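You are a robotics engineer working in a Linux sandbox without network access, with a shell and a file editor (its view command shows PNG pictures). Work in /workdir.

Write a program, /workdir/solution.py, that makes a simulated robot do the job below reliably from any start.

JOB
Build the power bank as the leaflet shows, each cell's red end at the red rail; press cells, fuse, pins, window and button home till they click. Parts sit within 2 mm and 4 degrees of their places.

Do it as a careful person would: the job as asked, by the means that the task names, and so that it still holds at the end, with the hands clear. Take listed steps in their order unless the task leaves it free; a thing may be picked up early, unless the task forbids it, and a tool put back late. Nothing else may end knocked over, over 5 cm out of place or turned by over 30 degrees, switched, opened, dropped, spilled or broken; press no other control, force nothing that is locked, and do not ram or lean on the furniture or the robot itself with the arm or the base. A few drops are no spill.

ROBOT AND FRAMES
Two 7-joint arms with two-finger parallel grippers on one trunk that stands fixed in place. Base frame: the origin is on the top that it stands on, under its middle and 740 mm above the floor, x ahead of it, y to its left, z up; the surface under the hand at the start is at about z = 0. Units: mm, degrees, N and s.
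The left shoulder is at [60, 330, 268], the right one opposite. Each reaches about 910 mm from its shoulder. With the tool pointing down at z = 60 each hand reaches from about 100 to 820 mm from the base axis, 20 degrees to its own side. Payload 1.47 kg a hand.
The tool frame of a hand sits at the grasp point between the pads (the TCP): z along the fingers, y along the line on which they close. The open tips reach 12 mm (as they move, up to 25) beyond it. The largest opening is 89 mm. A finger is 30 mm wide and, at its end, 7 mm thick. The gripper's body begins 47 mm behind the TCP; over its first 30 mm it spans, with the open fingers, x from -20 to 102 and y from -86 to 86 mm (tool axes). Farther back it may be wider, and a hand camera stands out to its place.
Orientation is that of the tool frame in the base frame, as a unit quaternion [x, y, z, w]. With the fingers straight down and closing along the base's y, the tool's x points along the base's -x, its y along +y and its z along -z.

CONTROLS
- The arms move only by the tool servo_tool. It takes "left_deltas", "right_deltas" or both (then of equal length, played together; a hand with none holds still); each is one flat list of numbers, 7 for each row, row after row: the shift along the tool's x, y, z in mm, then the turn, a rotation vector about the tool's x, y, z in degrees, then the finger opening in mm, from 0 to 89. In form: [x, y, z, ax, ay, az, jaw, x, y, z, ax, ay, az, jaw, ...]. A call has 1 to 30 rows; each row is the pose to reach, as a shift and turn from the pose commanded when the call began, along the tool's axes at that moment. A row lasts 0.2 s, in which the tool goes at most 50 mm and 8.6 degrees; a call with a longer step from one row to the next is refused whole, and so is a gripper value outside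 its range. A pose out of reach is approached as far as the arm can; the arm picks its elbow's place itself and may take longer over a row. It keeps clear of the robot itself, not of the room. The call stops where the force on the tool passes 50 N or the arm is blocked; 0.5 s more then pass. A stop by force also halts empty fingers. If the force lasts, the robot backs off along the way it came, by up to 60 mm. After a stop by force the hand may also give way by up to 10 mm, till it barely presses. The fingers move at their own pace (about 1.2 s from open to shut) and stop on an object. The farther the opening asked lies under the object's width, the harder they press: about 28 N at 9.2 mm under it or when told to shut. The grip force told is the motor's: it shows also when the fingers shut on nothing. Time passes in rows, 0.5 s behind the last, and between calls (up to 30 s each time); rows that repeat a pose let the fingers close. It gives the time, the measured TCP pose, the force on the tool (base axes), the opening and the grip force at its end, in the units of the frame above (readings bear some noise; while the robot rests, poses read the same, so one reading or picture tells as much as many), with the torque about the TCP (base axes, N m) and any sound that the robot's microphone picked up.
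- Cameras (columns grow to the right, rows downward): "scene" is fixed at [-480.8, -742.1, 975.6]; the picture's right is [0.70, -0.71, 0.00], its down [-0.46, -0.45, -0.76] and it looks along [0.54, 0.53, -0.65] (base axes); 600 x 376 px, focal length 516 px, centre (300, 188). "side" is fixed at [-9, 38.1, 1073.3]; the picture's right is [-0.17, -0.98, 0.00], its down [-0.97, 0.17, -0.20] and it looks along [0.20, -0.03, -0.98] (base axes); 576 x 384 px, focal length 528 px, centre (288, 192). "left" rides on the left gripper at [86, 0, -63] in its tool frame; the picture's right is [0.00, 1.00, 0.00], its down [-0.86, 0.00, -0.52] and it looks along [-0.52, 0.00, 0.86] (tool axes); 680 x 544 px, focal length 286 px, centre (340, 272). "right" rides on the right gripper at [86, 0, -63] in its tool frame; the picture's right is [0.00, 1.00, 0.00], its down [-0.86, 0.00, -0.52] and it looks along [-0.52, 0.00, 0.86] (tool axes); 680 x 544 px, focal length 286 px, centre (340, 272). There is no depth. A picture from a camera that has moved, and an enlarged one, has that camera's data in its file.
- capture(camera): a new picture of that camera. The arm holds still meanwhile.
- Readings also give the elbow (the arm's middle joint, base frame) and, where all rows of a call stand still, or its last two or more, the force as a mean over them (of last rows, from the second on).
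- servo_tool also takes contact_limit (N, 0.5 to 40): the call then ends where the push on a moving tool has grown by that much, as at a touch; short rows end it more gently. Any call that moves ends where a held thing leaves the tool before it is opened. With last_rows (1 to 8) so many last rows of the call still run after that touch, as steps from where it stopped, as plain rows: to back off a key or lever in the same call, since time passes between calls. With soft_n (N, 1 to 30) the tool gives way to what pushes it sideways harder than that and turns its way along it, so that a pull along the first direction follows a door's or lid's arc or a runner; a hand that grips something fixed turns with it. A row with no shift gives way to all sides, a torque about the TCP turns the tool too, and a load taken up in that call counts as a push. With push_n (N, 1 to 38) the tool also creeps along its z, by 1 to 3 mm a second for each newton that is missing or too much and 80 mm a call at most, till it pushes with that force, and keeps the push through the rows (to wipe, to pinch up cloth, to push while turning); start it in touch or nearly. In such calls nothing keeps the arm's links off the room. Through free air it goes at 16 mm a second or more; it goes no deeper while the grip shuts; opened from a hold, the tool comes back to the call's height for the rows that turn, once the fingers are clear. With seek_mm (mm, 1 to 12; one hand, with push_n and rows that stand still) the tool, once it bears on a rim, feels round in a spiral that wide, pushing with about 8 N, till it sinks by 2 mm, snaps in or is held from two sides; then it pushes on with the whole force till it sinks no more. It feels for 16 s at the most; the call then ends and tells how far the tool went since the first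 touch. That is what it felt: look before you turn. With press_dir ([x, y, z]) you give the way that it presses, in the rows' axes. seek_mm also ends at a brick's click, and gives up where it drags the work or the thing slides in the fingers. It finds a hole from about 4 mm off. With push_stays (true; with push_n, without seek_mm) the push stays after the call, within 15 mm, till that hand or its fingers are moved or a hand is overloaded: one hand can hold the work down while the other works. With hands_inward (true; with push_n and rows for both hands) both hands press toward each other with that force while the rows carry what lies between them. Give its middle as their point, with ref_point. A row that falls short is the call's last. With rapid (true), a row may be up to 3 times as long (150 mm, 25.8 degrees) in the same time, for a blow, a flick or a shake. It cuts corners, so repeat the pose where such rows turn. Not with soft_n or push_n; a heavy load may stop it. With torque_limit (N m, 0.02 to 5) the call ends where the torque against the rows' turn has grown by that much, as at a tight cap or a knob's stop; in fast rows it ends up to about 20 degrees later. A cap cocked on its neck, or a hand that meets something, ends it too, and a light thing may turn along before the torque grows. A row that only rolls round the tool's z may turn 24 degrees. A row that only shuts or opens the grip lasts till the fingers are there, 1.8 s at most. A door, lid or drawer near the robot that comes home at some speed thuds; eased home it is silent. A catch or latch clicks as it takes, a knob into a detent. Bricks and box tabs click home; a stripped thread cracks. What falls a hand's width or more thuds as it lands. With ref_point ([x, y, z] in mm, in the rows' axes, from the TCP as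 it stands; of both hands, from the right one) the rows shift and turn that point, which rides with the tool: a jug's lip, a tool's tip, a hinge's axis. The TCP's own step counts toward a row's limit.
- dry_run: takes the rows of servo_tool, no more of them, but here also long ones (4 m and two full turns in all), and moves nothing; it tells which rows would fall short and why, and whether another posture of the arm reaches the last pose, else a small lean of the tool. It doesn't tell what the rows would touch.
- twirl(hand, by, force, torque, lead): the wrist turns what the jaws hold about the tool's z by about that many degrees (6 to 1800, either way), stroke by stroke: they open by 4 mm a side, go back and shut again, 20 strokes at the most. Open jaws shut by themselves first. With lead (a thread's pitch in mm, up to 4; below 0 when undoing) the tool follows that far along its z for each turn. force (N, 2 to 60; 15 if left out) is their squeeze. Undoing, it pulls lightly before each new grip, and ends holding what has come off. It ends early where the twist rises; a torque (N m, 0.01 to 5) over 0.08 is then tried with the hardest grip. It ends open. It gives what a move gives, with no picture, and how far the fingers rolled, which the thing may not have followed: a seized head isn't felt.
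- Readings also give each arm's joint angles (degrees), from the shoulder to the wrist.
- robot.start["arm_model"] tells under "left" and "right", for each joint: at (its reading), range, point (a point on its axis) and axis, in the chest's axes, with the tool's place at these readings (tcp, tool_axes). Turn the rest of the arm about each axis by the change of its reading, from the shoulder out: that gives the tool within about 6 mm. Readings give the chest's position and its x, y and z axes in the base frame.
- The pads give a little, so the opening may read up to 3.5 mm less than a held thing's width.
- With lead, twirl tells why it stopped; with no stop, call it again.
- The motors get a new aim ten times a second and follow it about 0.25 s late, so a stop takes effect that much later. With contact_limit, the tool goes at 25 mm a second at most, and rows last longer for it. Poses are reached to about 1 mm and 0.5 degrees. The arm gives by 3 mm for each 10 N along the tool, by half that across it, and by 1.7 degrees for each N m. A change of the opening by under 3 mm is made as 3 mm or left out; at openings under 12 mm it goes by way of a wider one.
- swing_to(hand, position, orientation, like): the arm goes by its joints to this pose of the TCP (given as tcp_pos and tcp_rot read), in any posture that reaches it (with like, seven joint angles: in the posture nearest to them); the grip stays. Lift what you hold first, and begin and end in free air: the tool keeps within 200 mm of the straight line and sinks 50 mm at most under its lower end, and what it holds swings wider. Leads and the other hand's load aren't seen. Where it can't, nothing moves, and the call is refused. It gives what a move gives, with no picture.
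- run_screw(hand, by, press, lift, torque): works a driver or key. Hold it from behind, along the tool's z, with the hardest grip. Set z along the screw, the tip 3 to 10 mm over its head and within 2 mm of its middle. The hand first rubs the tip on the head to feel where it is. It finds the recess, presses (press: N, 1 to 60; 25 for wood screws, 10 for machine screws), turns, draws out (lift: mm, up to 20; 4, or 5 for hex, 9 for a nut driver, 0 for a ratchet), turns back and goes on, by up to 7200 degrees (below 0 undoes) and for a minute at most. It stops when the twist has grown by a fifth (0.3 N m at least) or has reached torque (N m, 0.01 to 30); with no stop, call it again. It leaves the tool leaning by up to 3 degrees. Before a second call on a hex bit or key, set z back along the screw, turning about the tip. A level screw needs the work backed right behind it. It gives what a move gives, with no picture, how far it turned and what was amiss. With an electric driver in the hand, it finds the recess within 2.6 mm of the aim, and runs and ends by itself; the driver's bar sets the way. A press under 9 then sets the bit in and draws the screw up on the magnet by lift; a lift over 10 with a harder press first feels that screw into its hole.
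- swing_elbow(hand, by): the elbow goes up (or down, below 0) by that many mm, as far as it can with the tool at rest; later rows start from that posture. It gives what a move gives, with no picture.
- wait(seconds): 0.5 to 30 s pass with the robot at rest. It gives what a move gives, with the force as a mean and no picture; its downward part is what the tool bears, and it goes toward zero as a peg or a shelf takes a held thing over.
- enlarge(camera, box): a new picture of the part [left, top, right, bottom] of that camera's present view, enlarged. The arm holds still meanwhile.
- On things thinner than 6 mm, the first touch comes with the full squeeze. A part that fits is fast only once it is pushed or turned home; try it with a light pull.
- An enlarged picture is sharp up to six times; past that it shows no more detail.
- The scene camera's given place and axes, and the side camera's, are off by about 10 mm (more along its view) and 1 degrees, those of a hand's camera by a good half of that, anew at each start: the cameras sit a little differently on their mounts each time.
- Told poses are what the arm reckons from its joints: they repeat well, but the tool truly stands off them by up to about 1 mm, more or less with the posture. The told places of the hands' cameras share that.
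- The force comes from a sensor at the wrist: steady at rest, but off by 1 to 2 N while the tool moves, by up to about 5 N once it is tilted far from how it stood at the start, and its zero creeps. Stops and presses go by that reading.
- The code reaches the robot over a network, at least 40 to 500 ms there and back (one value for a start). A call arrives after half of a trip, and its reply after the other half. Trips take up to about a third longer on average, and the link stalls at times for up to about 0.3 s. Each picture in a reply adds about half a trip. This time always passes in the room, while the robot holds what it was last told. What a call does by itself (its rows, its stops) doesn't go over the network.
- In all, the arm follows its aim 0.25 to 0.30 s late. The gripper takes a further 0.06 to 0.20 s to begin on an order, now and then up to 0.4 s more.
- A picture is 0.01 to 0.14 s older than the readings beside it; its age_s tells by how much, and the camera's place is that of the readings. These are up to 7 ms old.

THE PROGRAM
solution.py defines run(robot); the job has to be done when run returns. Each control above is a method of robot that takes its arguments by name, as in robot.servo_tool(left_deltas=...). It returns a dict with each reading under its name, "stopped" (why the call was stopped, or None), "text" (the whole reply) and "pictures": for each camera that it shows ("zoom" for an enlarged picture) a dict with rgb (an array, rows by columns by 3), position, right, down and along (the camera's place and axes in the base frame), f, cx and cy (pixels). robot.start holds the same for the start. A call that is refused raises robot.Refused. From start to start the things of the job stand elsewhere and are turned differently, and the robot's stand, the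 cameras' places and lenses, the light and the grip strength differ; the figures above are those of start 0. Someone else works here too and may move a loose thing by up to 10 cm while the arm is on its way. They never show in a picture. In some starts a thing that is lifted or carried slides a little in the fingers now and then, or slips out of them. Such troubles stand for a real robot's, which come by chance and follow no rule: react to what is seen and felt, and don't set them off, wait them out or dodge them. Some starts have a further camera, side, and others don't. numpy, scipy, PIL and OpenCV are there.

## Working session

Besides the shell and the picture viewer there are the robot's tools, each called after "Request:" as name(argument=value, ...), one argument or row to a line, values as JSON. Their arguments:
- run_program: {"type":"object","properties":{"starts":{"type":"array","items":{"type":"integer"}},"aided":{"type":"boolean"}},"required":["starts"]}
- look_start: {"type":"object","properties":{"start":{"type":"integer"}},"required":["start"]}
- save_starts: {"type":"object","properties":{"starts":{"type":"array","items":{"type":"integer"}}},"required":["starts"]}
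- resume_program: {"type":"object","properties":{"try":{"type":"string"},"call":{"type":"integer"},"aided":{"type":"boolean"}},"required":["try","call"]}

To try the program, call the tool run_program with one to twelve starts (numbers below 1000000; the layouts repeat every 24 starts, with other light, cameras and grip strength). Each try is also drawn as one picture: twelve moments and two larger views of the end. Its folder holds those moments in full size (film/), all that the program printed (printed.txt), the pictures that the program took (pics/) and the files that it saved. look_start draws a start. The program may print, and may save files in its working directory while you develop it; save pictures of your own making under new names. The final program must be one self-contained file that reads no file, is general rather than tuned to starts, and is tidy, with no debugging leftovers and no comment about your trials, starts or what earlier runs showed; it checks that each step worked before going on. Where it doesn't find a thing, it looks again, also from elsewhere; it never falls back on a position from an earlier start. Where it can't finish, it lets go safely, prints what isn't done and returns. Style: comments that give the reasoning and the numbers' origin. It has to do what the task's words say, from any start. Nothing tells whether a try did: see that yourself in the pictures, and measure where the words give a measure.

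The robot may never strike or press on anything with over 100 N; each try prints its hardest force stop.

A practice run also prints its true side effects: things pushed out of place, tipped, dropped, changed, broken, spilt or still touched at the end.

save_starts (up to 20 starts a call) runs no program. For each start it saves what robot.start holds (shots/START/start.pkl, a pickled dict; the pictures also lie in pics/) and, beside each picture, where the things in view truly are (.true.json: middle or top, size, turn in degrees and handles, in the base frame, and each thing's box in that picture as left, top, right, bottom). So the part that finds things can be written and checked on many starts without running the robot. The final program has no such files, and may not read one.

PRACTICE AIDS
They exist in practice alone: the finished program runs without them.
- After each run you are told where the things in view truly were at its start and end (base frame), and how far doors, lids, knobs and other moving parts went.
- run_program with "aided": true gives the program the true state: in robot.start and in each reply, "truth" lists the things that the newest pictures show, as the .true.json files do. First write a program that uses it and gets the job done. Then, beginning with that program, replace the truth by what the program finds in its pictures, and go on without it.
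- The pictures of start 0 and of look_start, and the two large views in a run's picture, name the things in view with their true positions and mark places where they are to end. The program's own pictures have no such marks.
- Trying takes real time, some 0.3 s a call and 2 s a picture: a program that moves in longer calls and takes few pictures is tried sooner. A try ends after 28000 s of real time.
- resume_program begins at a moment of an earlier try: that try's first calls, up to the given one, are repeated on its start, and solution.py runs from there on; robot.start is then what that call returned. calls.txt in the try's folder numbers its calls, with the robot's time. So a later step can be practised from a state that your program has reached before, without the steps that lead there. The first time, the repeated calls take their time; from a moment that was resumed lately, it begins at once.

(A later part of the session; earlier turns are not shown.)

View /tmp/a.png

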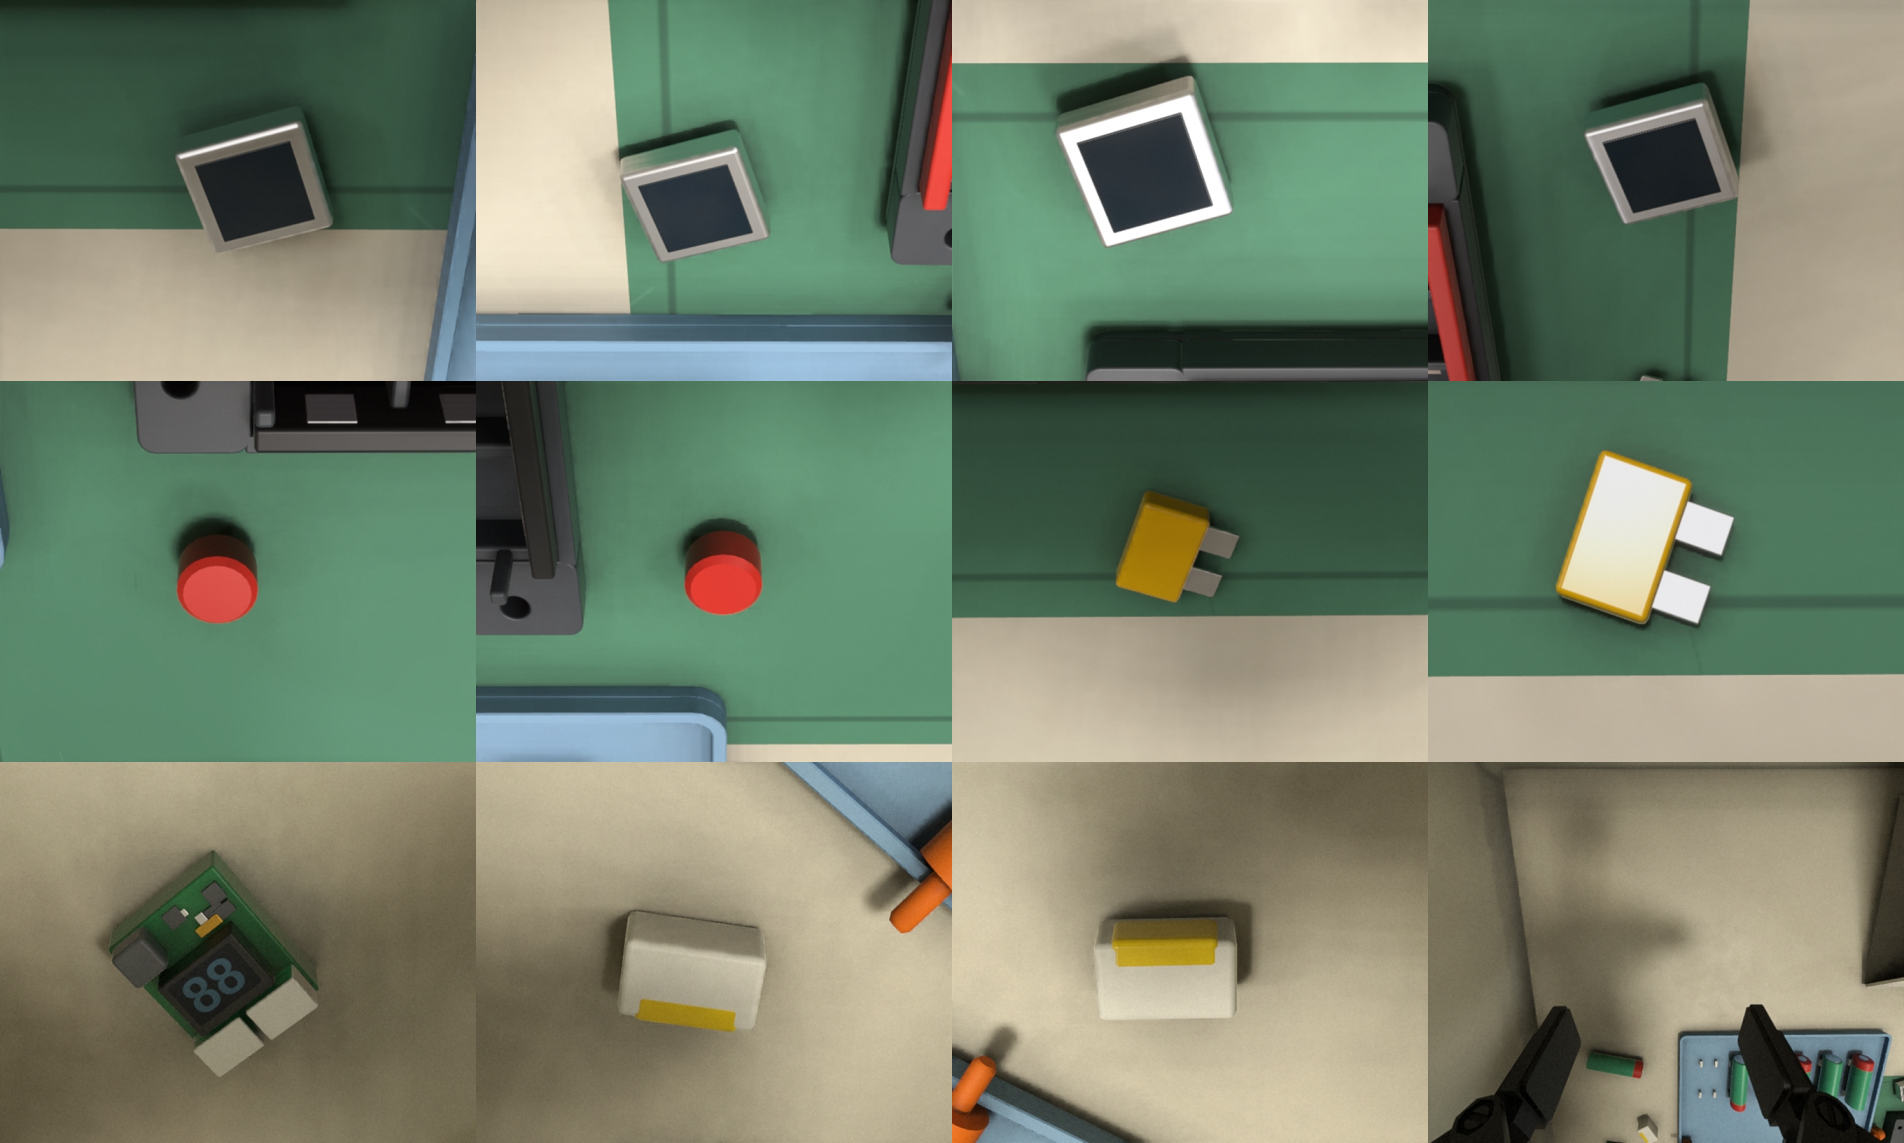

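View /tmp/b.png

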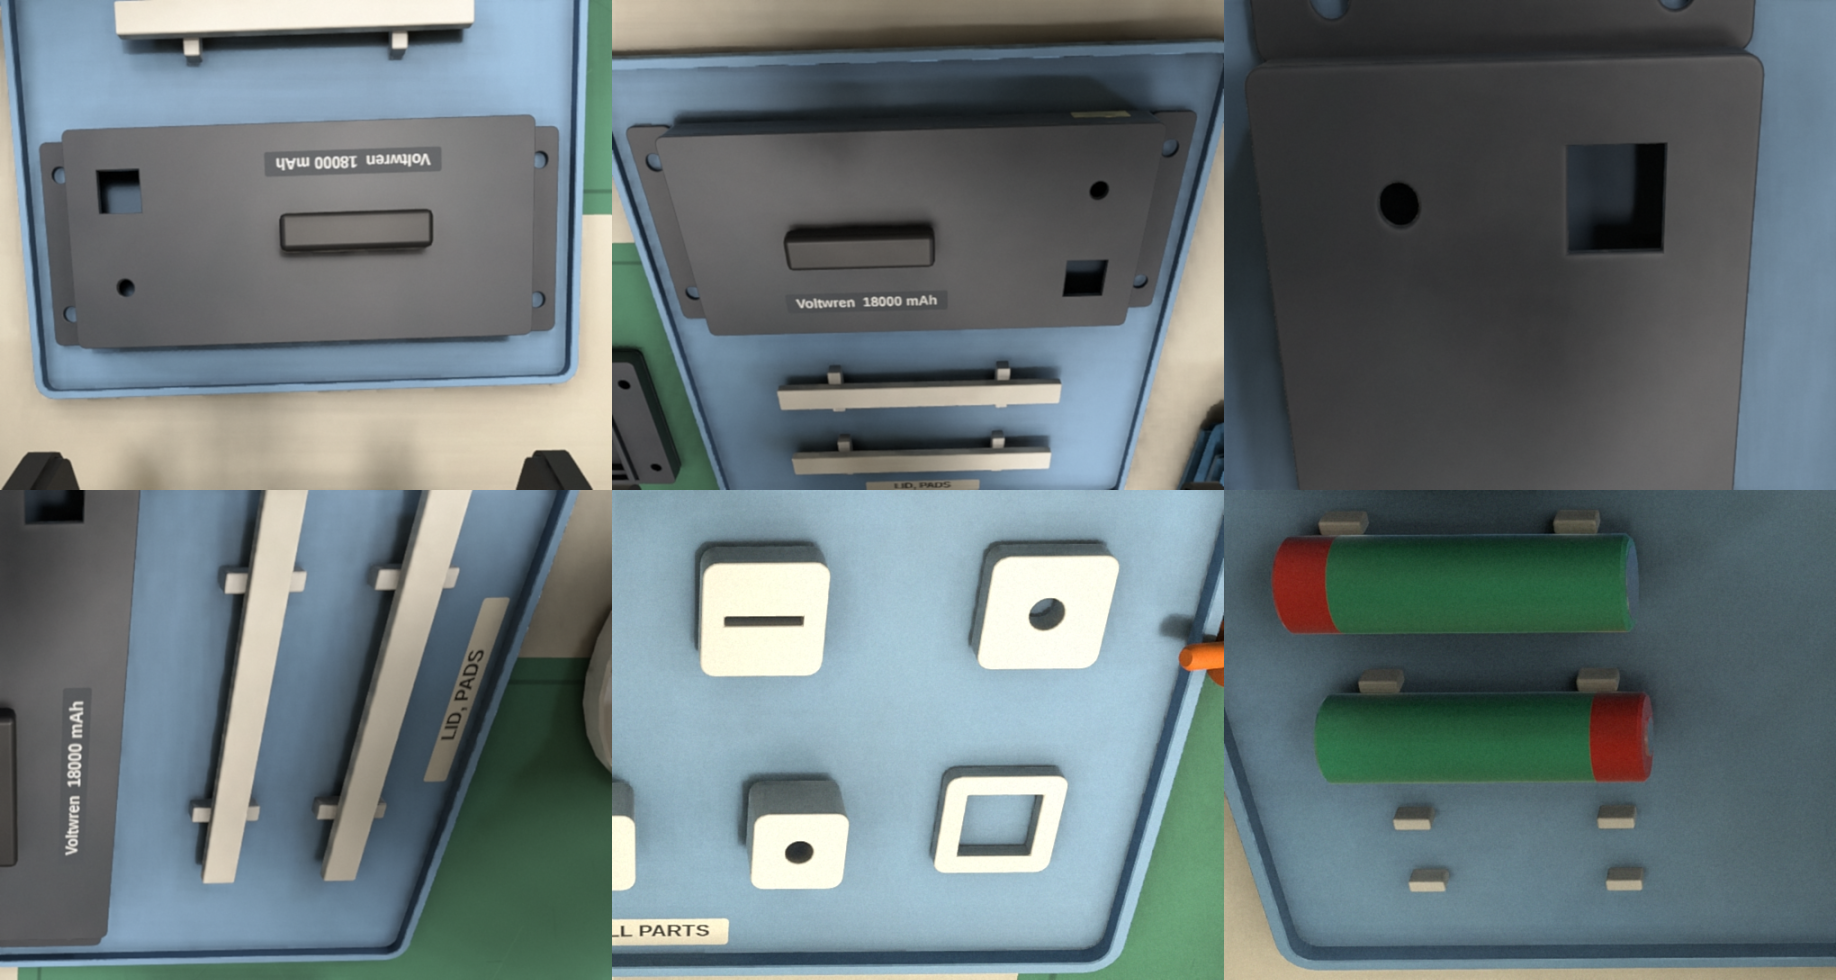

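```bash
cd /workdir; ls; ls dev runs; wc -l dev/*.py; cat dev/kin.py
```

```text
dev
pics
runs
shots
solution.py
start0
truth.py
dev:
arm.py
ba.py
ba2.py
base.py
build.py
dv.py
geo.py
kin.py
mont.py
ov.py
util.py
vis.py
x1.py

runs:
003_start0
004_start0
005_start0
006_start1
007_start0
007_start2
007_start3
008_start2
  207 dev/arm.py
   45 dev/ba.py
   24 dev/ba2.py
   37 dev/base.py
    7 dev/build.py
   21 dev/dv.py
   11 dev/geo.py
  140 dev/kin.py
   12 dev/mont.py
   38 dev/ov.py
   25 dev/util.py
  181 dev/vis.py
   24 dev/x1.py
  772 total
import numpy as np
import cv2
from scipy.spatial.transform import Rotation

EX, EY, EZ = np.eye(3)


def unit(v):
    v = np.asarray(v, float)
    return v / np.maximum(np.linalg.norm(v, axis=-1, keepdims=True), 1e-12)


def turn(axis, degrees):
    return Rotation.from_rotvec(unit(axis) * np.radians(degrees)).as_matrix()


def pose(R=None, p=(0, 0, 0)):
    T = np.eye(4)
    if R is not None:
        T[:3, :3] = R
    T[:3, 3] = p
    return T


def shift(x=0.0, y=0.0, z=0.0):
    return pose(None, (x, y, z))


def spin(axis, degrees):
    return pose(turn(axis, degrees))


def inv(T):
    return pose(T[:3, :3].T, -T[:3, :3].T @ T[:3, 3])


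def apply(T, points):
    return np.asarray(points, float) @ T[:3, :3].T + T[:3, 3]


def down(yaw=0.0, tilt=0.0):
    """Tool axes with the fingers down. At yaw 0 the camera is on the robot's side; a tilt above 0 lowers it."""
    return turn(EZ, yaw) @ np.diag([-1.0, 1.0, -1.0]) @ turn(EY, tilt)


def angle_between(Ra, Rb):
    return np.degrees(np.arccos(np.clip((np.trace(Ra[:3, :3].T @ Rb[:3, :3]) - 1) / 2, -1, 1)))


class Chain:
    """One arm's kinematics from robot.start['arm_model'], for many postures at once."""

    def __init__(self, start, name):
        model = start['arm_model'][name]
        chest = np.array(start['chest position'], float)
        self.side = 1.0 if name == 'left' else -1.0
        self.at = np.array(model['at'], float)
        self.low, self.high = np.array(model['range'], float).T
        self.points = np.array(model['point'], float) + chest
        self.axes = unit(model['axis'])
        self.tcp = np.array(model['tcp'], float) + chest
        self.tool = Rotation.from_matrix(np.array(model['tool_axes'], float).T).as_matrix()
        self.skew = np.array([np.cross(np.eye(3), a) for a in self.axes])

    def forward(self, Q):
        Q = np.atleast_2d(Q)
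        angle = np.radians(Q - self.at)
        R = np.tile(np.eye(3), (len(Q), 1, 1))
        t = np.zeros((len(Q), 3))
        P, A = np.empty((2, len(Q), 7, 3))
        for i in range(7):
            P[:, i], A[:, i] = R @ self.points[i] + t, R @ self.axes[i]
            K, a = self.skew[i], angle[:, i, None, None]
            R = R @ (np.eye(3) + np.sin(a) * K + (1 - np.cos(a)) * (K @ K))
            t = P[:, i] - R @ self.points[i]
        return P, A, R @ self.tcp + t, R @ self.tool

    def pose_of(self, q):
        _, _, p, R = self.forward(q)
        return pose(R[0], p[0])

    def solve(self, T, seeds, rounds=40, margin=4.0):
        """Damped least squares from each seed; returns the postures and which of them reach T (one pose or one each)."""
        Q = np.array(np.atleast_2d(seeds), float)
        T = np.broadcast_to(T, (len(Q), 4, 4))
        for _ in range(rounds):
            P, A, p, R = self.forward(Q)
            twist = Rotation.from_matrix(T[:, :3, :3] @ R.transpose(0, 2, 1)).as_rotvec()
            error = np.hstack([T[:, :3, 3] - p, 200 * twist])       # 200 mm weigh as much as a radian
            size = np.linalg.norm(error, axis=1)
            if size.max() < 0.3:
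                break
            J = np.concatenate([np.cross(A, p[:, None] - P), 200 * A], axis=2).transpose(0, 2, 1)
            for _ in range(2):                                      # a joint at its limit is left out
                step = (J.transpose(0, 2, 1) @ np.linalg.solve(J @ J.transpose(0, 2, 1) + 60 * np.eye(6), error[..., None]))[..., 0]
                held = ((Q <= self.low + margin) & (step < 0)) | ((Q >= self.high - margin) & (step > 0))
                if not held.any():
                    break
                J = J * ~held[:, None, :]
            step = np.degrees(step)
            step *= np.minimum(1, 25 / np.maximum(np.abs(step).max(axis=1, keepdims=True), 1e-9))
            Q = np.clip(Q + step, self.low + margin, self.high - margin)
        return Q, size < 1.0

    def spheres(self, Q, gap=89.0):
        """Centres (postures, spheres, 3) and radii of spheres that cover the arm, and the link that each is on."""
        P, A, p, R = self.forward(Q)
        shoulder, elbow, wrist, flange = P[:, 1], P[:, 3], P[:, 4], P[:, 6]
        up = unit(P[:, 2] - shoulder)
        fore = A[:, 4] * np.sign(np.sum(A[:, 4] * (wrist - elbow), axis=1, keepdims=True))
        knee = wrist - 342.5 * fore
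        s2, s4, s6 = -self.side * A[:, 1], self.side * A[:, 3], self.side * A[:, 5]
        x, y, z = R[:, :, 0], R[:, :, 1], R[:, :, 2]
        wide = 22 + gap / 2
        links = [(0, shoulder * (1, 1, 0.1), shoulder, 52, 6),
                 (1, shoulder + 50 * s2, shoulder + 100 * s2, 50, 2),
                 (1, shoulder + 100 * s2 + 45 * up, shoulder + 90 * s2 + 100 * up, 52, 2),
                 (2, shoulder + 45 * s2 + 130 * up, shoulder + 160 * up, 48, 2),
                 (2, shoulder + 210 * up, P[:, 2], 47, 3),
                 (3, elbow, elbow + 90 * s4, 45, 3),
                 (3, (elbow + knee) / 2 + 90 * s4 + 25 * fore, knee + 85 * s4 + 85 * fore, 45, 3),
                 (4, knee + 40 * s4 + 105 * fore, knee + 115 * fore, 46, 2),
                 (4, knee + 150 * fore, knee + 190 * fore, 44, 2),
                 (5, wrist + 45 * s6 - 115 * fore, wrist + 85 * s6 - 60 * fore, 32, 2),
                 (5, wrist + 75 * s6, wrist - 10 * s6, 43, 3),
                 (6, (wrist + flange) / 2 - 50 * z, flange - 125 * z, 44, 2),
                 (6, flange - 85 * z, flange, 43, 3),
                 (7, p - 115 * z, p - 90 * z, 42, 2),
                 (7, p - 100 * z - 35 * x, p - 100 * z + 55 * x, 24, 2),
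                 (7, p - 63 * z + 86 * x, p - 63 * z + 86 * x, 24, 1),
                 (7, p - 55 * z - wide * y, p - 55 * z + wide * y, 24, 3),
                 (8, p - 20 * z - (wide - 10) * y, p - 20 * z + (wide - 10) * y, 22, 2),
                 (8, p + 8 * z - (wide - 18) * y, p + 8 * z + (wide - 18) * y, 17, 2)]
        centres, radii, link = [], [], []
        for k, a, b, r, n in links:
            for t in np.linspace(0, 1, n):
                centres.append(a + (b - a) * t)
                radii.append(r)
                link.append(k)
        return np.stack(centres, axis=1), np.array(radii, float), np.array(link)
```

```bash
cd /workdir; cat dev/arm.py dev/util.py dev/build.py
```

```text
#IMPORTS
from kin import *
#END

# The room, as the arms' spheres may use it. The left forearm starts almost against the side wall.
SIDE_WALL_Y, BACK_WALL_X = 492.0, 635.0
SHELF_X, SHELF_Z = 415.0, 640.0
LEAFLET_FOOT_X, LEAFLET_LEAN, LEAFLET_TOP = 412.0, 0.55, 280.0
LEAFLET_Y = (-350.0, 240.0)
FIXTURES = [((0, 0, 0), (0, 0, 60), 52), ((-80, 0, 105), (55, 0, 105), 36), ((-10, 0, 110), (-330, 0, 900), 28),
            ((380, -570, 10), (330, -640, 10), 110)]


class Failed(Exception):
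    """A step that didn't work."""


def to_segment(points, a, b):
    a, b = np.asarray(a, float), np.asarray(b, float)
    t = np.clip((points - a) @ (b - a) / max((b - a) @ (b - a), 1e-9), 0, 1)
    return np.linalg.norm(points - a - t[..., None] * (b - a), axis=-1)


class Arm:
    def __init__(self, rig, name):
        self.rig, self.robot, self.name = rig, rig.robot, name
        self.chain = Chain(self.robot.start, name)
        self.jaw = 89.0
        self.other = None
        self.aim = self.T                                           # the pose last commanded
        _, self.radii, self.link = self.chain.spheres(self.chain.at)
        i, j = self.link[:, None], self.link[None]
        self.pairs = np.nonzero((i - j >= 3) & (j != 5) | (i >= 7) & (j == 5))
        self.random = np.random.default_rng(1)

    def read(self, what):
        return np.array(self.rig.reply[f'{self.name}_{what}'], float)

    @property
    def T(self):
        return pose(Rotation.from_quat(self.read('tcp_rot')).as_matrix(), self.read('tcp_pos'))

    @property
    def q(self):
        return self.read('joint angles')

    @property
    def gap(self):
        return float(self.read('finger_gap'))

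    def clearance(self, Q, floor=None, other=None, near=False):
        """The least room in mm that each posture leaves. The hand counts against the table only if a floor height is
        given, and not against the other hand if near. other: the other arm's posture, or False to leave it out."""
        C, r, link = self.chain.spheres(Q, self.jaw)
        x, y, z = C[..., 0], C[..., 1], C[..., 2]
        hand = link >= 7
        leaflet = np.maximum.reduce([(LEAFLET_FOOT_X + LEAFLET_LEAN * z - x) / np.hypot(1, LEAFLET_LEAN),
                                     z - LEAFLET_TOP, LEAFLET_Y[0] - y, y - LEAFLET_Y[1]])
        shelf = np.hypot(np.maximum(SHELF_X - x, 0), np.maximum(SHELF_Z - z, 0))
        table = np.where(hand, 1e3 if floor is None else z - floor + 15, z - 35)
        if floor is None:
            leaflet = np.where(link == 8, 1e3, leaflet + 15 * hand)
        room = [SIDE_WALL_Y - y, BACK_WALL_X - x, leaflet, shelf, table]
        room += [to_segment(C, a, b) - radius for a, b, radius in FIXTURES]
        least = (np.minimum.reduce(room) - r)[:, link > 0].min(axis=1)
        i, j = self.pairs
        least = np.minimum(least, (np.linalg.norm(C[:, i] - C[:, j], axis=2) - r[i] - r[j]).min(axis=1))
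        if other is not False:
            D, s, their = self.other.chain.spheres(self.other.q if other is None else other, self.other.jaw)
            apart = np.sqrt(np.maximum((C ** 2).sum(2)[..., None] + (D[0] ** 2).sum(1) - 2 * C @ D[0].T, 0)) - r[:, None] - s
            if near:
                apart[:, (link[:, None] >= 7) & (their >= 7) & ((link[:, None] == 8) | (their == 8))] = 1e3
            least = np.minimum(least, apart.min(axis=(1, 2)))
        return least

    def seeds(self, n):
        Q = self.random.uniform((-20, -70, -110, 50, -110, 0, -175), (130, 80, 110, 170, 110, 140, 175), (n, 7))
        Q[: n // 3, 4] = self.random.uniform(-175, 175, n // 3)
        Q[: n // 3, 5] = self.random.uniform(-90, 30, n // 3)
        Q[0] = self.q
        Q[1:n // 6] = np.clip(self.q + self.random.normal(0, 15, (n // 6 - 1, 7)), self.chain.low, self.chain.high)
        return Q

    def postures(self, poses, tries=90, **how):
        """Postures at the first pose from which the tool can be servoed through the others, best first, with their costs."""
        Q, ok = self.chain.solve(poses[-1], self.seeds(tries), margin=7)
        Q = Q[ok]
        room, slack = np.full((2, len(Q)), 1e3)
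        for k, T in enumerate(poses[::-1]):
            if not len(Q):
                return Q, room
            before = Q
            Q, ok = self.chain.solve(T, Q, rounds=15)
            ok &= np.abs(Q - before).max(axis=1) < 45
            room = np.minimum(room, self.clearance(Q, **how))
            slack = np.minimum(slack, np.minimum(Q - self.chain.low, self.chain.high - Q).min(axis=1))
            ok &= room > 8
            Q, room, slack = Q[ok], room[ok], slack[ok]
        cost = np.abs(Q - self.q) @ (1, 1, 0.7, 1, 0.6, 0.6, 0.25) / 4 + 3 * np.maximum(45 - room, 0) + 3 * np.maximum(22 - slack, 0)
        cost += np.maximum(35 - Q[:, 3], 0) * 2                    # a straight elbow is stiff to steer
        order = np.argsort(cost)
        return Q[order], cost[order]

    def free(self, a, b, floor, need):
        n = int(np.abs(b - a).max() / 4) + 2
        room = self.clearance(np.linspace(a, b, n), floor)
        t = np.linspace(0, np.abs(b - a).max(), n)
        # an end that is tighter than asked may be left and reached, but not made tighter
        allowed = np.minimum(need, np.minimum(room[0] - 0.5 + 0.1 * t, room[-1] - 0.5 + 0.1 * t[::-1]))
        return bool((room >= allowed).all())

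    def route(self, goal, floor):
        """Postures to go through, joint-straight, from here to the goal: two trees of random steps grown till they meet."""
        start = self.q
        if self.free(start, goal, floor, 14):
            return [goal]
        trees = [[(start, None)], [(goal, None)]]
        for k in range(1200):
            grown, facing = trees[k % 2], trees[1 - k % 2]
            aim = self.random.uniform(self.chain.low + 8, self.chain.high - 8)
            if k % 3:
                aim = np.clip(start + (goal - start) * self.random.random() + self.random.normal(0, 35, 7),
                              self.chain.low + 8, self.chain.high - 8)
            i = int(np.argmin([np.linalg.norm(q - aim) for q, _ in grown]))
            q = grown[i][0] + (aim - grown[i][0]) * min(1, 60 / np.linalg.norm(aim - grown[i][0]))
            if self.clearance(q, floor)[0] < 14 or not self.free(grown[i][0], q, floor, 14):
                continue
            grown.append((q, i))
            j = int(np.argmin([np.linalg.norm(p - q) for p, _ in facing]))
            if not self.free(q, facing[j][0], floor, 14):
                continue
            halves = []
            for tree, i in zip(trees, (len(grown) - 1, j) if k % 2 == 0 else (j, len(grown) - 1)):
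                halves.append([])
                while i is not None:
                    halves[-1].append(tree[i][0])
                    i = tree[i][1]
            path, short = halves[0][::-1] + halves[1], []
            while len(path) > 1:
                i = next((i for i in range(len(path) - 1, 1, -1) if self.free(path[0], path[i], floor, 14)), 1)
                path = path[i:]
                short.append(path[0])
            return short
        return None

    def swing(self, q, T=None):
        """Go joint-straight to q, in pieces short enough that the tool stays near a straight line, as swing_to asks."""
        start = self.q
        for pieces in range(1, 12):
            _, _, p, _ = self.chain.forward(np.linspace(start, q, 8 * pieces + 1))
            parts = [p[8 * k: 8 * k + 9] for k in range(pieces)]
            if all(to_segment(s, s[0], s[-1]).max() < 120 and s[:, 2].min() > min(s[0, 2], s[-1, 2]) - 30 for s in parts):
                break
        for k in range(1, pieces + 1):
            via = start + (q - start) * k / pieces
            aim = T if k == pieces and T is not None else self.chain.pose_of(via)
            self.rig.call('swing_to', hand=self.name, position=aim[:3, 3].tolist(),
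                          orientation=Rotation.from_matrix(aim[:3, :3]).as_quat().tolist(), like=via.tolist())
            self.aim = aim
            self.follow()
            if np.abs(self.q - via).max() > 8: print('SWING OFF', self.name, np.round(via), self.q - np.round(via))  #DEV

    def servo(self, poses, jaw=None, **options):
        if jaw is not None:
            self.jaw = float(np.clip(jaw, 0, 89))
        back, rows = inv(self.aim), []
        for T in poses:
            step = back @ T
            rows += [*step[:3, 3], *Rotation.from_matrix(step[:3, :3]).as_rotvec(degrees=True), self.jaw]
        reply = self.rig.call('servo_tool', **{self.name + '_deltas': [float(v) for v in rows]}, **options)
        self.aim = self.T if reply['stopped'] else poses[-1]
        return reply

    def follow(self):
        if np.linalg.norm(self.T[:3, 3] - self.aim[:3, 3]) > 2 or angle_between(self.T, self.aim) > 1:
            self.aim = self.T

    def line(self, T, jaw=None, step=25.0, **options):
        start = self.aim
        twist = Rotation.from_matrix(start[:3, :3].T @ T[:3, :3]).as_rotvec()
        way = T[:3, 3] - start[:3, 3]
        n = int(np.clip(np.ceil(max(np.linalg.norm(way) / step, np.degrees(np.linalg.norm(twist)) / 7)), 1, 30))
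        return self.servo([pose(start[:3, :3] @ Rotation.from_rotvec(twist * k / n).as_matrix(), start[:3, 3] + way * k / n)
                           for k in range(1, n + 1)], jaw, **options)

    def travel(self, poses, floor=60.0, **how):
        Q, _ = self.postures(poses, **how)
        for q in Q[:4]:
            path = self.route(q, floor)
            if path is not None:
                for via in path:
                    self.swing(via, poses[0] if via is path[-1] else None)
                return
        raise Failed(f'no way for the {self.name} arm')


class Rig:
    def __init__(self, robot):
        self.robot, self.reply = robot, robot.start
        self.left, self.right = Arm(self, 'left'), Arm(self, 'right')
        self.left.other, self.right.other = self.right, self.left

    def call(self, control, **arguments):
        reply = getattr(self.robot, control)(**arguments)
        if 'left_tcp_pos' in reply:
            self.reply = reply
        return reply
import pickle
np.set_printoptions(precision=2,suppress=True,linewidth=200)
def save(name,pic):
    pickle.dump(pic,open(name+'.pkl','wb')); cv2.imwrite(name+'.png',pic['rgb'][...,::-1])
KNOWN=('clock','left_','right_','chest','left joints','right joints')
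def brief(r,h,tag=''):
    t=[l for l in r['text'].split('\n') if not l.startswith(KNOWN)]
    print(tag,round(r['clock'],1),h,r[h+'_tcp_pos'],r[h+'_joint angles'],'F',r[h+'_force'],'gap',r[h+'_finger_gap'],r[h+'_finger_force'],t or '')
def snap(arm,name,box=None):
    r=arm.rig.call('capture',camera=arm.name) if box is None else arm.rig.call('enlarge',camera=arm.name,box=[int(b) for b in box])
    p=dict(r['pictures'][arm.name if box is None else 'zoom']); p['T']=arm.T; p['gap']=arm.gap; p['hand']=arm.name; save(name,p); return p
import builtins
_log=open('log.txt','w')
def print(*a,**k): builtins.print(*a,**k,file=_log,flush=True)
def project(pic,P):
    d=np.asarray(P,float)-pic['position']; z=d@pic['along']
    return np.stack([pic['cx']+pic['f']*(d@pic['right'])/z, pic['cy']+pic['f']*(d@pic['down'])/z],-1)
CAM=pose(np.array([[0,1,0],[-0.857,0,-0.515],[-0.515,0,0.857]]).T,(86,0,-63))
def zoomon(arm,name,P,mm):
    c=apply(inv(arm.T@CAM),P); u,v=340+286*c[0]/c[2],272+286*c[1]/c[2]; w=min(680,max(114,286*mm/c[2])); h=w*0.8
    u=np.clip(u,w/2,680-w/2); v=np.clip(v,h/2,544-h/2)
    return snap(arm,name,[u-w/2,v-h/2,u+w/2,v+h/2])
def viewpose(P,yaw,tilt,dist,v=-0.2):
    """tool pose whose camera sees P at that distance, a bit above the picture's middle"""
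    R=down(yaw,tilt); d=apply(CAM,unit([0,v,1])*dist); return pose(R,np.array(P,float)-R@d)
import sys,re
out=''
for f in sys.argv[1:]:
    s=open(f'/workdir/dev/{f}.py').read()
    s=re.sub(r'#IMPORTS.*?#END\n','',s,flags=re.S)
    out+=s+'\n\n'
open('/workdir/solution.py','w').write(out)
```

```bash
cd /workdir; cat dev/vis.py dev/dv.py dev/x1.py dev/mont.py
```

```text
#IMPORTS
from kin import *
#END
from scipy.spatial import ConvexHull


class Solid:
    """A convex piece of a thing, with its colour. Only pieces with a colour lend their outline to a fit."""

    def __init__(self, points, colour=None, weight=1.0):
        hull = ConvexHull(points)
        self.points, self.colour, self.weight = hull.points[hull.vertices], colour, weight
        _, first, face = np.unique(np.round(hull.equations, 4) + 0.0, axis=0, return_index=True, return_inverse=True)
        self.planes, face = hull.equations[first], face.ravel()
        edges = [(*np.delete(hull.simplices[i], k), face[i], face[j]) for i, around in enumerate(hull.neighbors)
                 for k, j in enumerate(around) if face[i] < face[j]]
        edges = np.array(edges)
        self.ends, self.sides = hull.points[edges[:, :2]], edges[:, 2:]
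        self.middle = (self.points.min(0) + self.points.max(0)) / 2
        self.radius = np.linalg.norm(self.points - self.middle, axis=1).max()

    def outline(self, eye, spacing):
        """Points on the outline as seen from the eye, and the edges' directions there."""
        facing = self.planes[:, :3] @ eye + self.planes[:, 3] > 0
        ends = self.ends[facing[self.sides[:, 0]] != facing[self.sides[:, 1]]]
        way = ends[:, 1] - ends[:, 0]
        reach = np.cumsum(np.linalg.norm(way, axis=1))
        if not len(reach):
            return np.empty((2, 0, 3))
        n = int(np.clip(reach[-1] / spacing, 12, 160))
        at = (np.arange(n) + 0.5) * reach[-1] / n
        k = np.searchsorted(reach, at)
        along = unit(way[k])
        return ends[k, 1] - along * (reach[k] - at)[:, None], along

    def entry(self, eye, rays):
        """How far along each ray (in its lengths) it enters this piece; inf where it passes by."""
        t = np.full(len(rays), np.inf)
        offset = self.middle - eye
        near = offset @ offset - (rays @ offset) ** 2 / np.einsum('ij,ij->i', rays, rays) < self.radius ** 2
        if near.any():
            rate = rays[near] @ self.planes[:, :3].T
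            at = -(self.planes[:, :3] @ eye + self.planes[:, 3]) / np.where(np.abs(rate) < 1e-9, 1e-9, rate)
            enter, leave = np.where(rate < 0, at, 0).max(axis=1), np.where(rate >= 0, at, np.inf).min(axis=1)
            t[near] = np.where(enter < leave, enter, np.inf)
        return t


def box(x, y, z, colour=None, bevel=0.0, corner=0.0, weight=1.0):
    """A box between these bounds; bevel cuts all its edges, corner rounds the upright ones."""
    middle, half = np.mean([x, y, z], axis=1), np.abs(np.diff([x, y, z])[:, 0]) / 2
    signs = np.array([(a, b, c) for a in (-1, 1) for b in (-1, 1) for c in (-1, 1)])
    if corner:
        cuts = [(corner - (corner - b) * np.cos(a), corner - (corner - b) * np.sin(a), bevel - b)
                for a in np.linspace(0, np.pi / 2, 4) for b in {0.0, bevel}]
    else:
        cuts = bevel * (1 - np.eye(3))
    return Solid(np.vstack([middle + signs * (half - cut) for cut in cuts]), colour, weight)


def rod(radius, z, colour=None, bevel=0.0, at=(0, 0), weight=1.0):
    """An upright cylinder."""
    a = np.arange(24) * np.pi / 12
    ring = np.column_stack([np.cos(a), np.sin(a)]) * 1.004          # the polygon's mean radius is then the circle's
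    levels = {(radius - bevel, z[0]), (radius, z[0] + bevel), (radius, z[1] - bevel), (radius - bevel, z[1])}
    return Solid(np.vstack([np.column_stack([at + r * ring, np.full(24, h)]) for r, h in levels]), colour, weight)


class Picture:
    """A picture with the true pose of its camera (x right, y down, z along the view) and what hides things in it."""

    def __init__(self, shot, camera, screens=()):
        self.rgb = shot['rgb']
        self.f, self.centre = shot['f'], np.array([shot['cx'], shot['cy']]) - 0.5     # pixel (0, 0) has its middle at 0.5
        self.T, self.screens = camera, list(screens)
        self.size = np.array(self.rgb.shape[1::-1])
        # the square root evens out the edges in the shade and those in the light
        self.smooth = cv2.GaussianBlur(np.sqrt(self.rgb.astype(np.float32) / 255 + 0.01), (0, 0), 0.7)

    @property
    def eye(self):
        return self.T[:3, 3]

    def project(self, points):
        c = apply(inv(self.T), points)
        return self.centre + self.f * c[..., :2] / np.maximum(c[..., 2:], 1.0)

    def rays(self, pixels):
        d = (np.asarray(pixels, float) - self.centre) / self.f
        return np.concatenate([d, np.ones(d.shape[:-1] + (1,))], axis=-1) @ self.T[:3, :3].T

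    def on_level(self, pixels, z):
        d = self.rays(pixels)
        return self.eye + d * ((z - self.eye[2]) / np.minimum(d[..., 2], -1e-6))[..., None]

    def inside(self, pixels, margin=0.0):
        return np.all((pixels >= margin) & (pixels <= self.size - 1 - margin), axis=-1)

    def scale(self, point):
        """Pixels for a mm at this point."""
        return self.f / max(apply(inv(self.T), point)[2], 1.0)


def sample(image, pixels):
    pixels = pixels.astype(np.float32)
    return cv2.remap(image, pixels[..., 0], pixels[..., 1], cv2.INTER_LINEAR, borderMode=cv2.BORDER_REPLICATE)


def depth_to(things, eye, rays):
    """How far along each ray the nearest of these (solids, pose) lies."""
    t = np.full(len(rays), np.inf)
    for solids, T in things:
        local_eye, local = apply(inv(T), eye), rays @ T[:3, :3]
        for solid in solids:
            t = np.minimum(t, solid.entry(local_eye, local))
    return t


def visible_outline(pic, solids, T, spacing, screens=()):
    """The outline points of a thing at pose T that the picture can show: their places, pixels, outward normals, pieces."""
    eye = apply(inv(T), pic.eye)
    found = [(*s.outline(eye, spacing), k) for k, s in enumerate(solids) if s.colour]
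    points, along = (np.vstack([f[i] for f in found]) for i in (0, 1))
    piece = np.concatenate([np.full(len(f[0]), f[2]) for f in found])
    outward = unit(np.cross(along, points - eye))
    outward *= np.sign(np.einsum('ij,ij->i', outward, points - np.array([s.middle for s in solids])[piece]))[:, None]
    world = apply(T, points)
    pixels = pic.project(world)
    normals = pic.project(apply(T, points + 0.1 * along)) - pixels
    normals = unit(normals[:, ::-1] * (1, -1))
    normals *= np.sign(np.einsum('ij,ij->i', normals, pic.project(apply(T, points + 0.1 * outward)) - pixels))[:, None]
    seen = pic.inside(pixels, 3)
    # a ray that passes just outside the outline must get that far; other things must leave room to both sides
    rays = apply(T, points + 0.15 * outward)[seen] - pic.eye
    reach = 1 - 0.6 / np.linalg.norm(rays, axis=1)
    clear = depth_to([(solids, T)], pic.eye, rays) > reach
    others = [*pic.screens, *screens]
    if others:
        for side in (-0.7, 0.7):
            rays = apply(T, points + side * outward)[seen] - pic.eye
            clear &= depth_to(others, pic.eye, rays) > 1 - 1.5 / np.linalg.norm(rays, axis=1)
    seen[seen] = clear
    return world[seen], pixels[seen], normals[seen], piece[seen]


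def find_edges(pic, pixels, normals, reach, inner=None):
    """The best edge along each normal within reach pixels: its offset and its strength.
    inner(pixels) tells how like the piece's own colour the picture is there."""
    n = int(np.ceil(reach)) + 3
    t = np.arange(-n, n + 1.0)
    line = pixels[:, None] + t[None, :, None] * normals[:, None]
    sideways = normals[:, None, ::-1] * (1, -1)
    profile = sum(sample(pic.smooth, line + k * sideways) for k in (-1.2, 0, 1.2)) / 3
    step = np.zeros(line.shape[:2])
    step[:, 1:-1] = np.linalg.norm(profile[:, 2:] - profile[:, :-2], axis=2)
    merit = np.minimum(step, 0.12) + 0.15 * step
    if inner is not None:
        like = np.pad(inner(line), ((0, 0), (4, 4)), mode='edge')
        before = sum(like[:, k:k + len(t)] for k in (0, 1, 2)) / 3
        after = sum(like[:, k:k + len(t)] for k in (6, 7, 8)) / 3
        merit = merit * (0.1 + before) * (1.3 - after)
    merit *= np.exp(-0.5 * (t / reach) ** 2)
    merit[:, 1:-1] *= (step[:, 1:-1] >= step[:, 2:]) & (step[:, 1:-1] >= step[:, :-2])
    best = np.argmax(merit[:, 2:-2], axis=1) + 2
    rows = np.arange(len(best))
    a, b, c = (step[rows, best + k] for k in (-1, 0, 1))
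    offset = t[best] + np.clip(0.5 * (a - c) / np.minimum(a - 2 * b + c, -1e-6), -0.5, 0.5)
    return offset, np.where(merit[rows, best] > 0, b, 0.0)


def moved(T, change):
    """The pose T shifted by change[:3] and turned about its own origin by the rotation vector change[3:], in base axes."""
    return pose(Rotation.from_rotvec(change[3:]).as_matrix() @ T[:3, :3], T[:3, 3] + change[:3])


def edge_rows(pic, world, normals, origin):
    """How each outline point moves along its normal, in pixels, as the thing shifts and turns about the origin."""
    c = apply(inv(pic.T), world)
    g = np.column_stack([normals, -np.einsum('ij,ij->i', normals, c[:, :2]) / c[:, 2]]) * pic.f / c[:, 2:]
    g = g @ pic.T[:3, :3].T
    return np.hstack([g, np.cross(world - origin, g)])
import sys,glob,pickle
sys.path.insert(0,'/workdir/dev')
from vis import *
np.set_printoptions(precision=2,suppress=True,linewidth=200)
def load(f): return pickle.load(open(f,'rb'))
MOUNT=pose(np.column_stack([EY,turn(EY,-31.14)@-EX,turn(EY,-31.14)@EZ]),(86.2,0,-62.7))
def told(p): return pose(Rotation.from_matrix(np.array([p['right'],p['down'],p['along']]).T).as_matrix(),p['position'])
def tool(p):
    T=told(p)@inv(MOUNT); T[:3,3]=p['T'][:3,3]; return T
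def overlay(pic,things,scale=1,col=(255,0,255),spacing=0.7):
    im=cv2.resize(pic.rgb,None,fx=scale,fy=scale,interpolation=cv2.INTER_CUBIC) if scale!=1 else pic.rgb.copy()
    for i,(solids,T) in enumerate(things):
        w,px,n,k=visible_outline(pic,solids,T,spacing,[t for j,t in enumerate(things) if j!=i])
        for u in (px+0.5)*scale-0.5:
            im[int(round(u[1])),int(round(u[0]))]=col
    return im
def show(ims,cols=3,f='/tmp/a.png'):
    h=max(i.shape[0] for i in ims); w=max(i.shape[1] for i in ims)
    rows=-(-len(ims)//cols); W=np.zeros((rows*h,cols*w,3),np.uint8)
    for k,i in enumerate(ims): W[k//cols*h:k//cols*h+i.shape[0],k%cols*w:k%cols*w+i.shape[1]]=i
    cv2.imwrite(f,W[...,::-1])
def run(robot):
    rig=Rig(robot); L,R=rig.left,rig.right
    tr={t['name']:t for t in robot.start['truth']}
    C=pose(turn(EZ,-90),(213,-70,0))
    def views(a,name,P,mm,vs):
        for k,(yaw,tilt,dist) in enumerate(vs):
            try:
                a.travel([viewpose(P,yaw,tilt,dist)],floor=40)
                for nm,PP,m in [(name,P,mm)] if not isinstance(mm,list) else mm: zoomon(a,f'{nm}{k}',PP,m)
            except (Failed,robot.Refused) as e: print('FAIL',name,yaw,tilt,e)
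    L.travel([pose(down(0),(300,300,150))])
    views(R,'case',apply(C,(0,0,10)),[('cw',apply(C,(0,0,10)),240),('ca',apply(C,(68,0,10)),105),('cb',apply(C,(-70,0,10)),105)],[(0,30,160),(0,-15,210),(90,-10,260),(180,-10,230),(-90,-10,250),(45,0,320)])
    views(R,'win',(291,16,5),45,[(0,-15,230),(90,-20,240),(180,-10,210),(-90,-20,240)])
    views(R,'but',(148,19,5),40,[(180,-15,230),(90,-20,240),(135,20,180),(-90,-20,240)])
    views(R,'fuse',tr['flat fuse']['centre'],40,[(0,-15,230),(90,-20,240),(0,25,160)])
    lid=np.array(tr['power bank lid']['centre'])
    views(R,'lid',lid,[('lw',lid,240),('la',lid+(0,-65,0),105),('pw',lid+(-100,0,0),200)],[(0,25,200),(90,-5,260),(180,-5,230),(-90,-5,250)])
    R.travel([pose(down(0),(300,-400,150))])
    views(L,'tray',(240,180,5),[('tw',(260,180,5),330),('ta',(205,120,5),130),('tb',(313,250,5),130)],[(0,20,230),(180,-5,250),(90,-5,280),(-90,-5,260),(140,-15,260)])
    views(L,'board',tr['socket board']['centre'],55,[(180,20,200),(130,-5,230),(-110,-10,250),(-150,-10,250),(-60,0,230)])
    views(L,'torch',tr['torch module']['centre'],50,[(180,20,200),(130,-5,230),(-110,-10,250),(-60,0,230)])
    for a,p,yaw in ((L,(450,330,130),180),(R,(200,-200,150),0)):
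        a.travel([pose(down(yaw,20),p)]); snap(a,f'{a.name}_bg')
    brief(rig.reply,'left')
import sys,cv2,numpy as np
# mont.py out cols scale files...  (suffix :r rotates 180)
out,cols,sc=sys.argv[1],int(sys.argv[2]),float(sys.argv[3])
ims=[]
for f in sys.argv[4:]:
    r=f.endswith(':r'); im=cv2.imread(f[:-2] if r else f)
    if r: im=im[::-1,::-1]
    im=cv2.resize(im,None,fx=sc,fy=sc,interpolation=cv2.INTER_AREA if sc<1 else cv2.INTER_CUBIC); ims.append(im)
h=max(i.shape[0] for i in ims); w=max(i.shape[1] for i in ims)
rows=-(-len(ims)//cols); W=np.zeros((rows*h,cols*w,3),np.uint8)
for k,i in enumerate(ims): W[k//cols*h:k//cols*h+i.shape[0],k%cols*w:k%cols*w+i.shape[1]]=i
cv2.imwrite(out,W)
```

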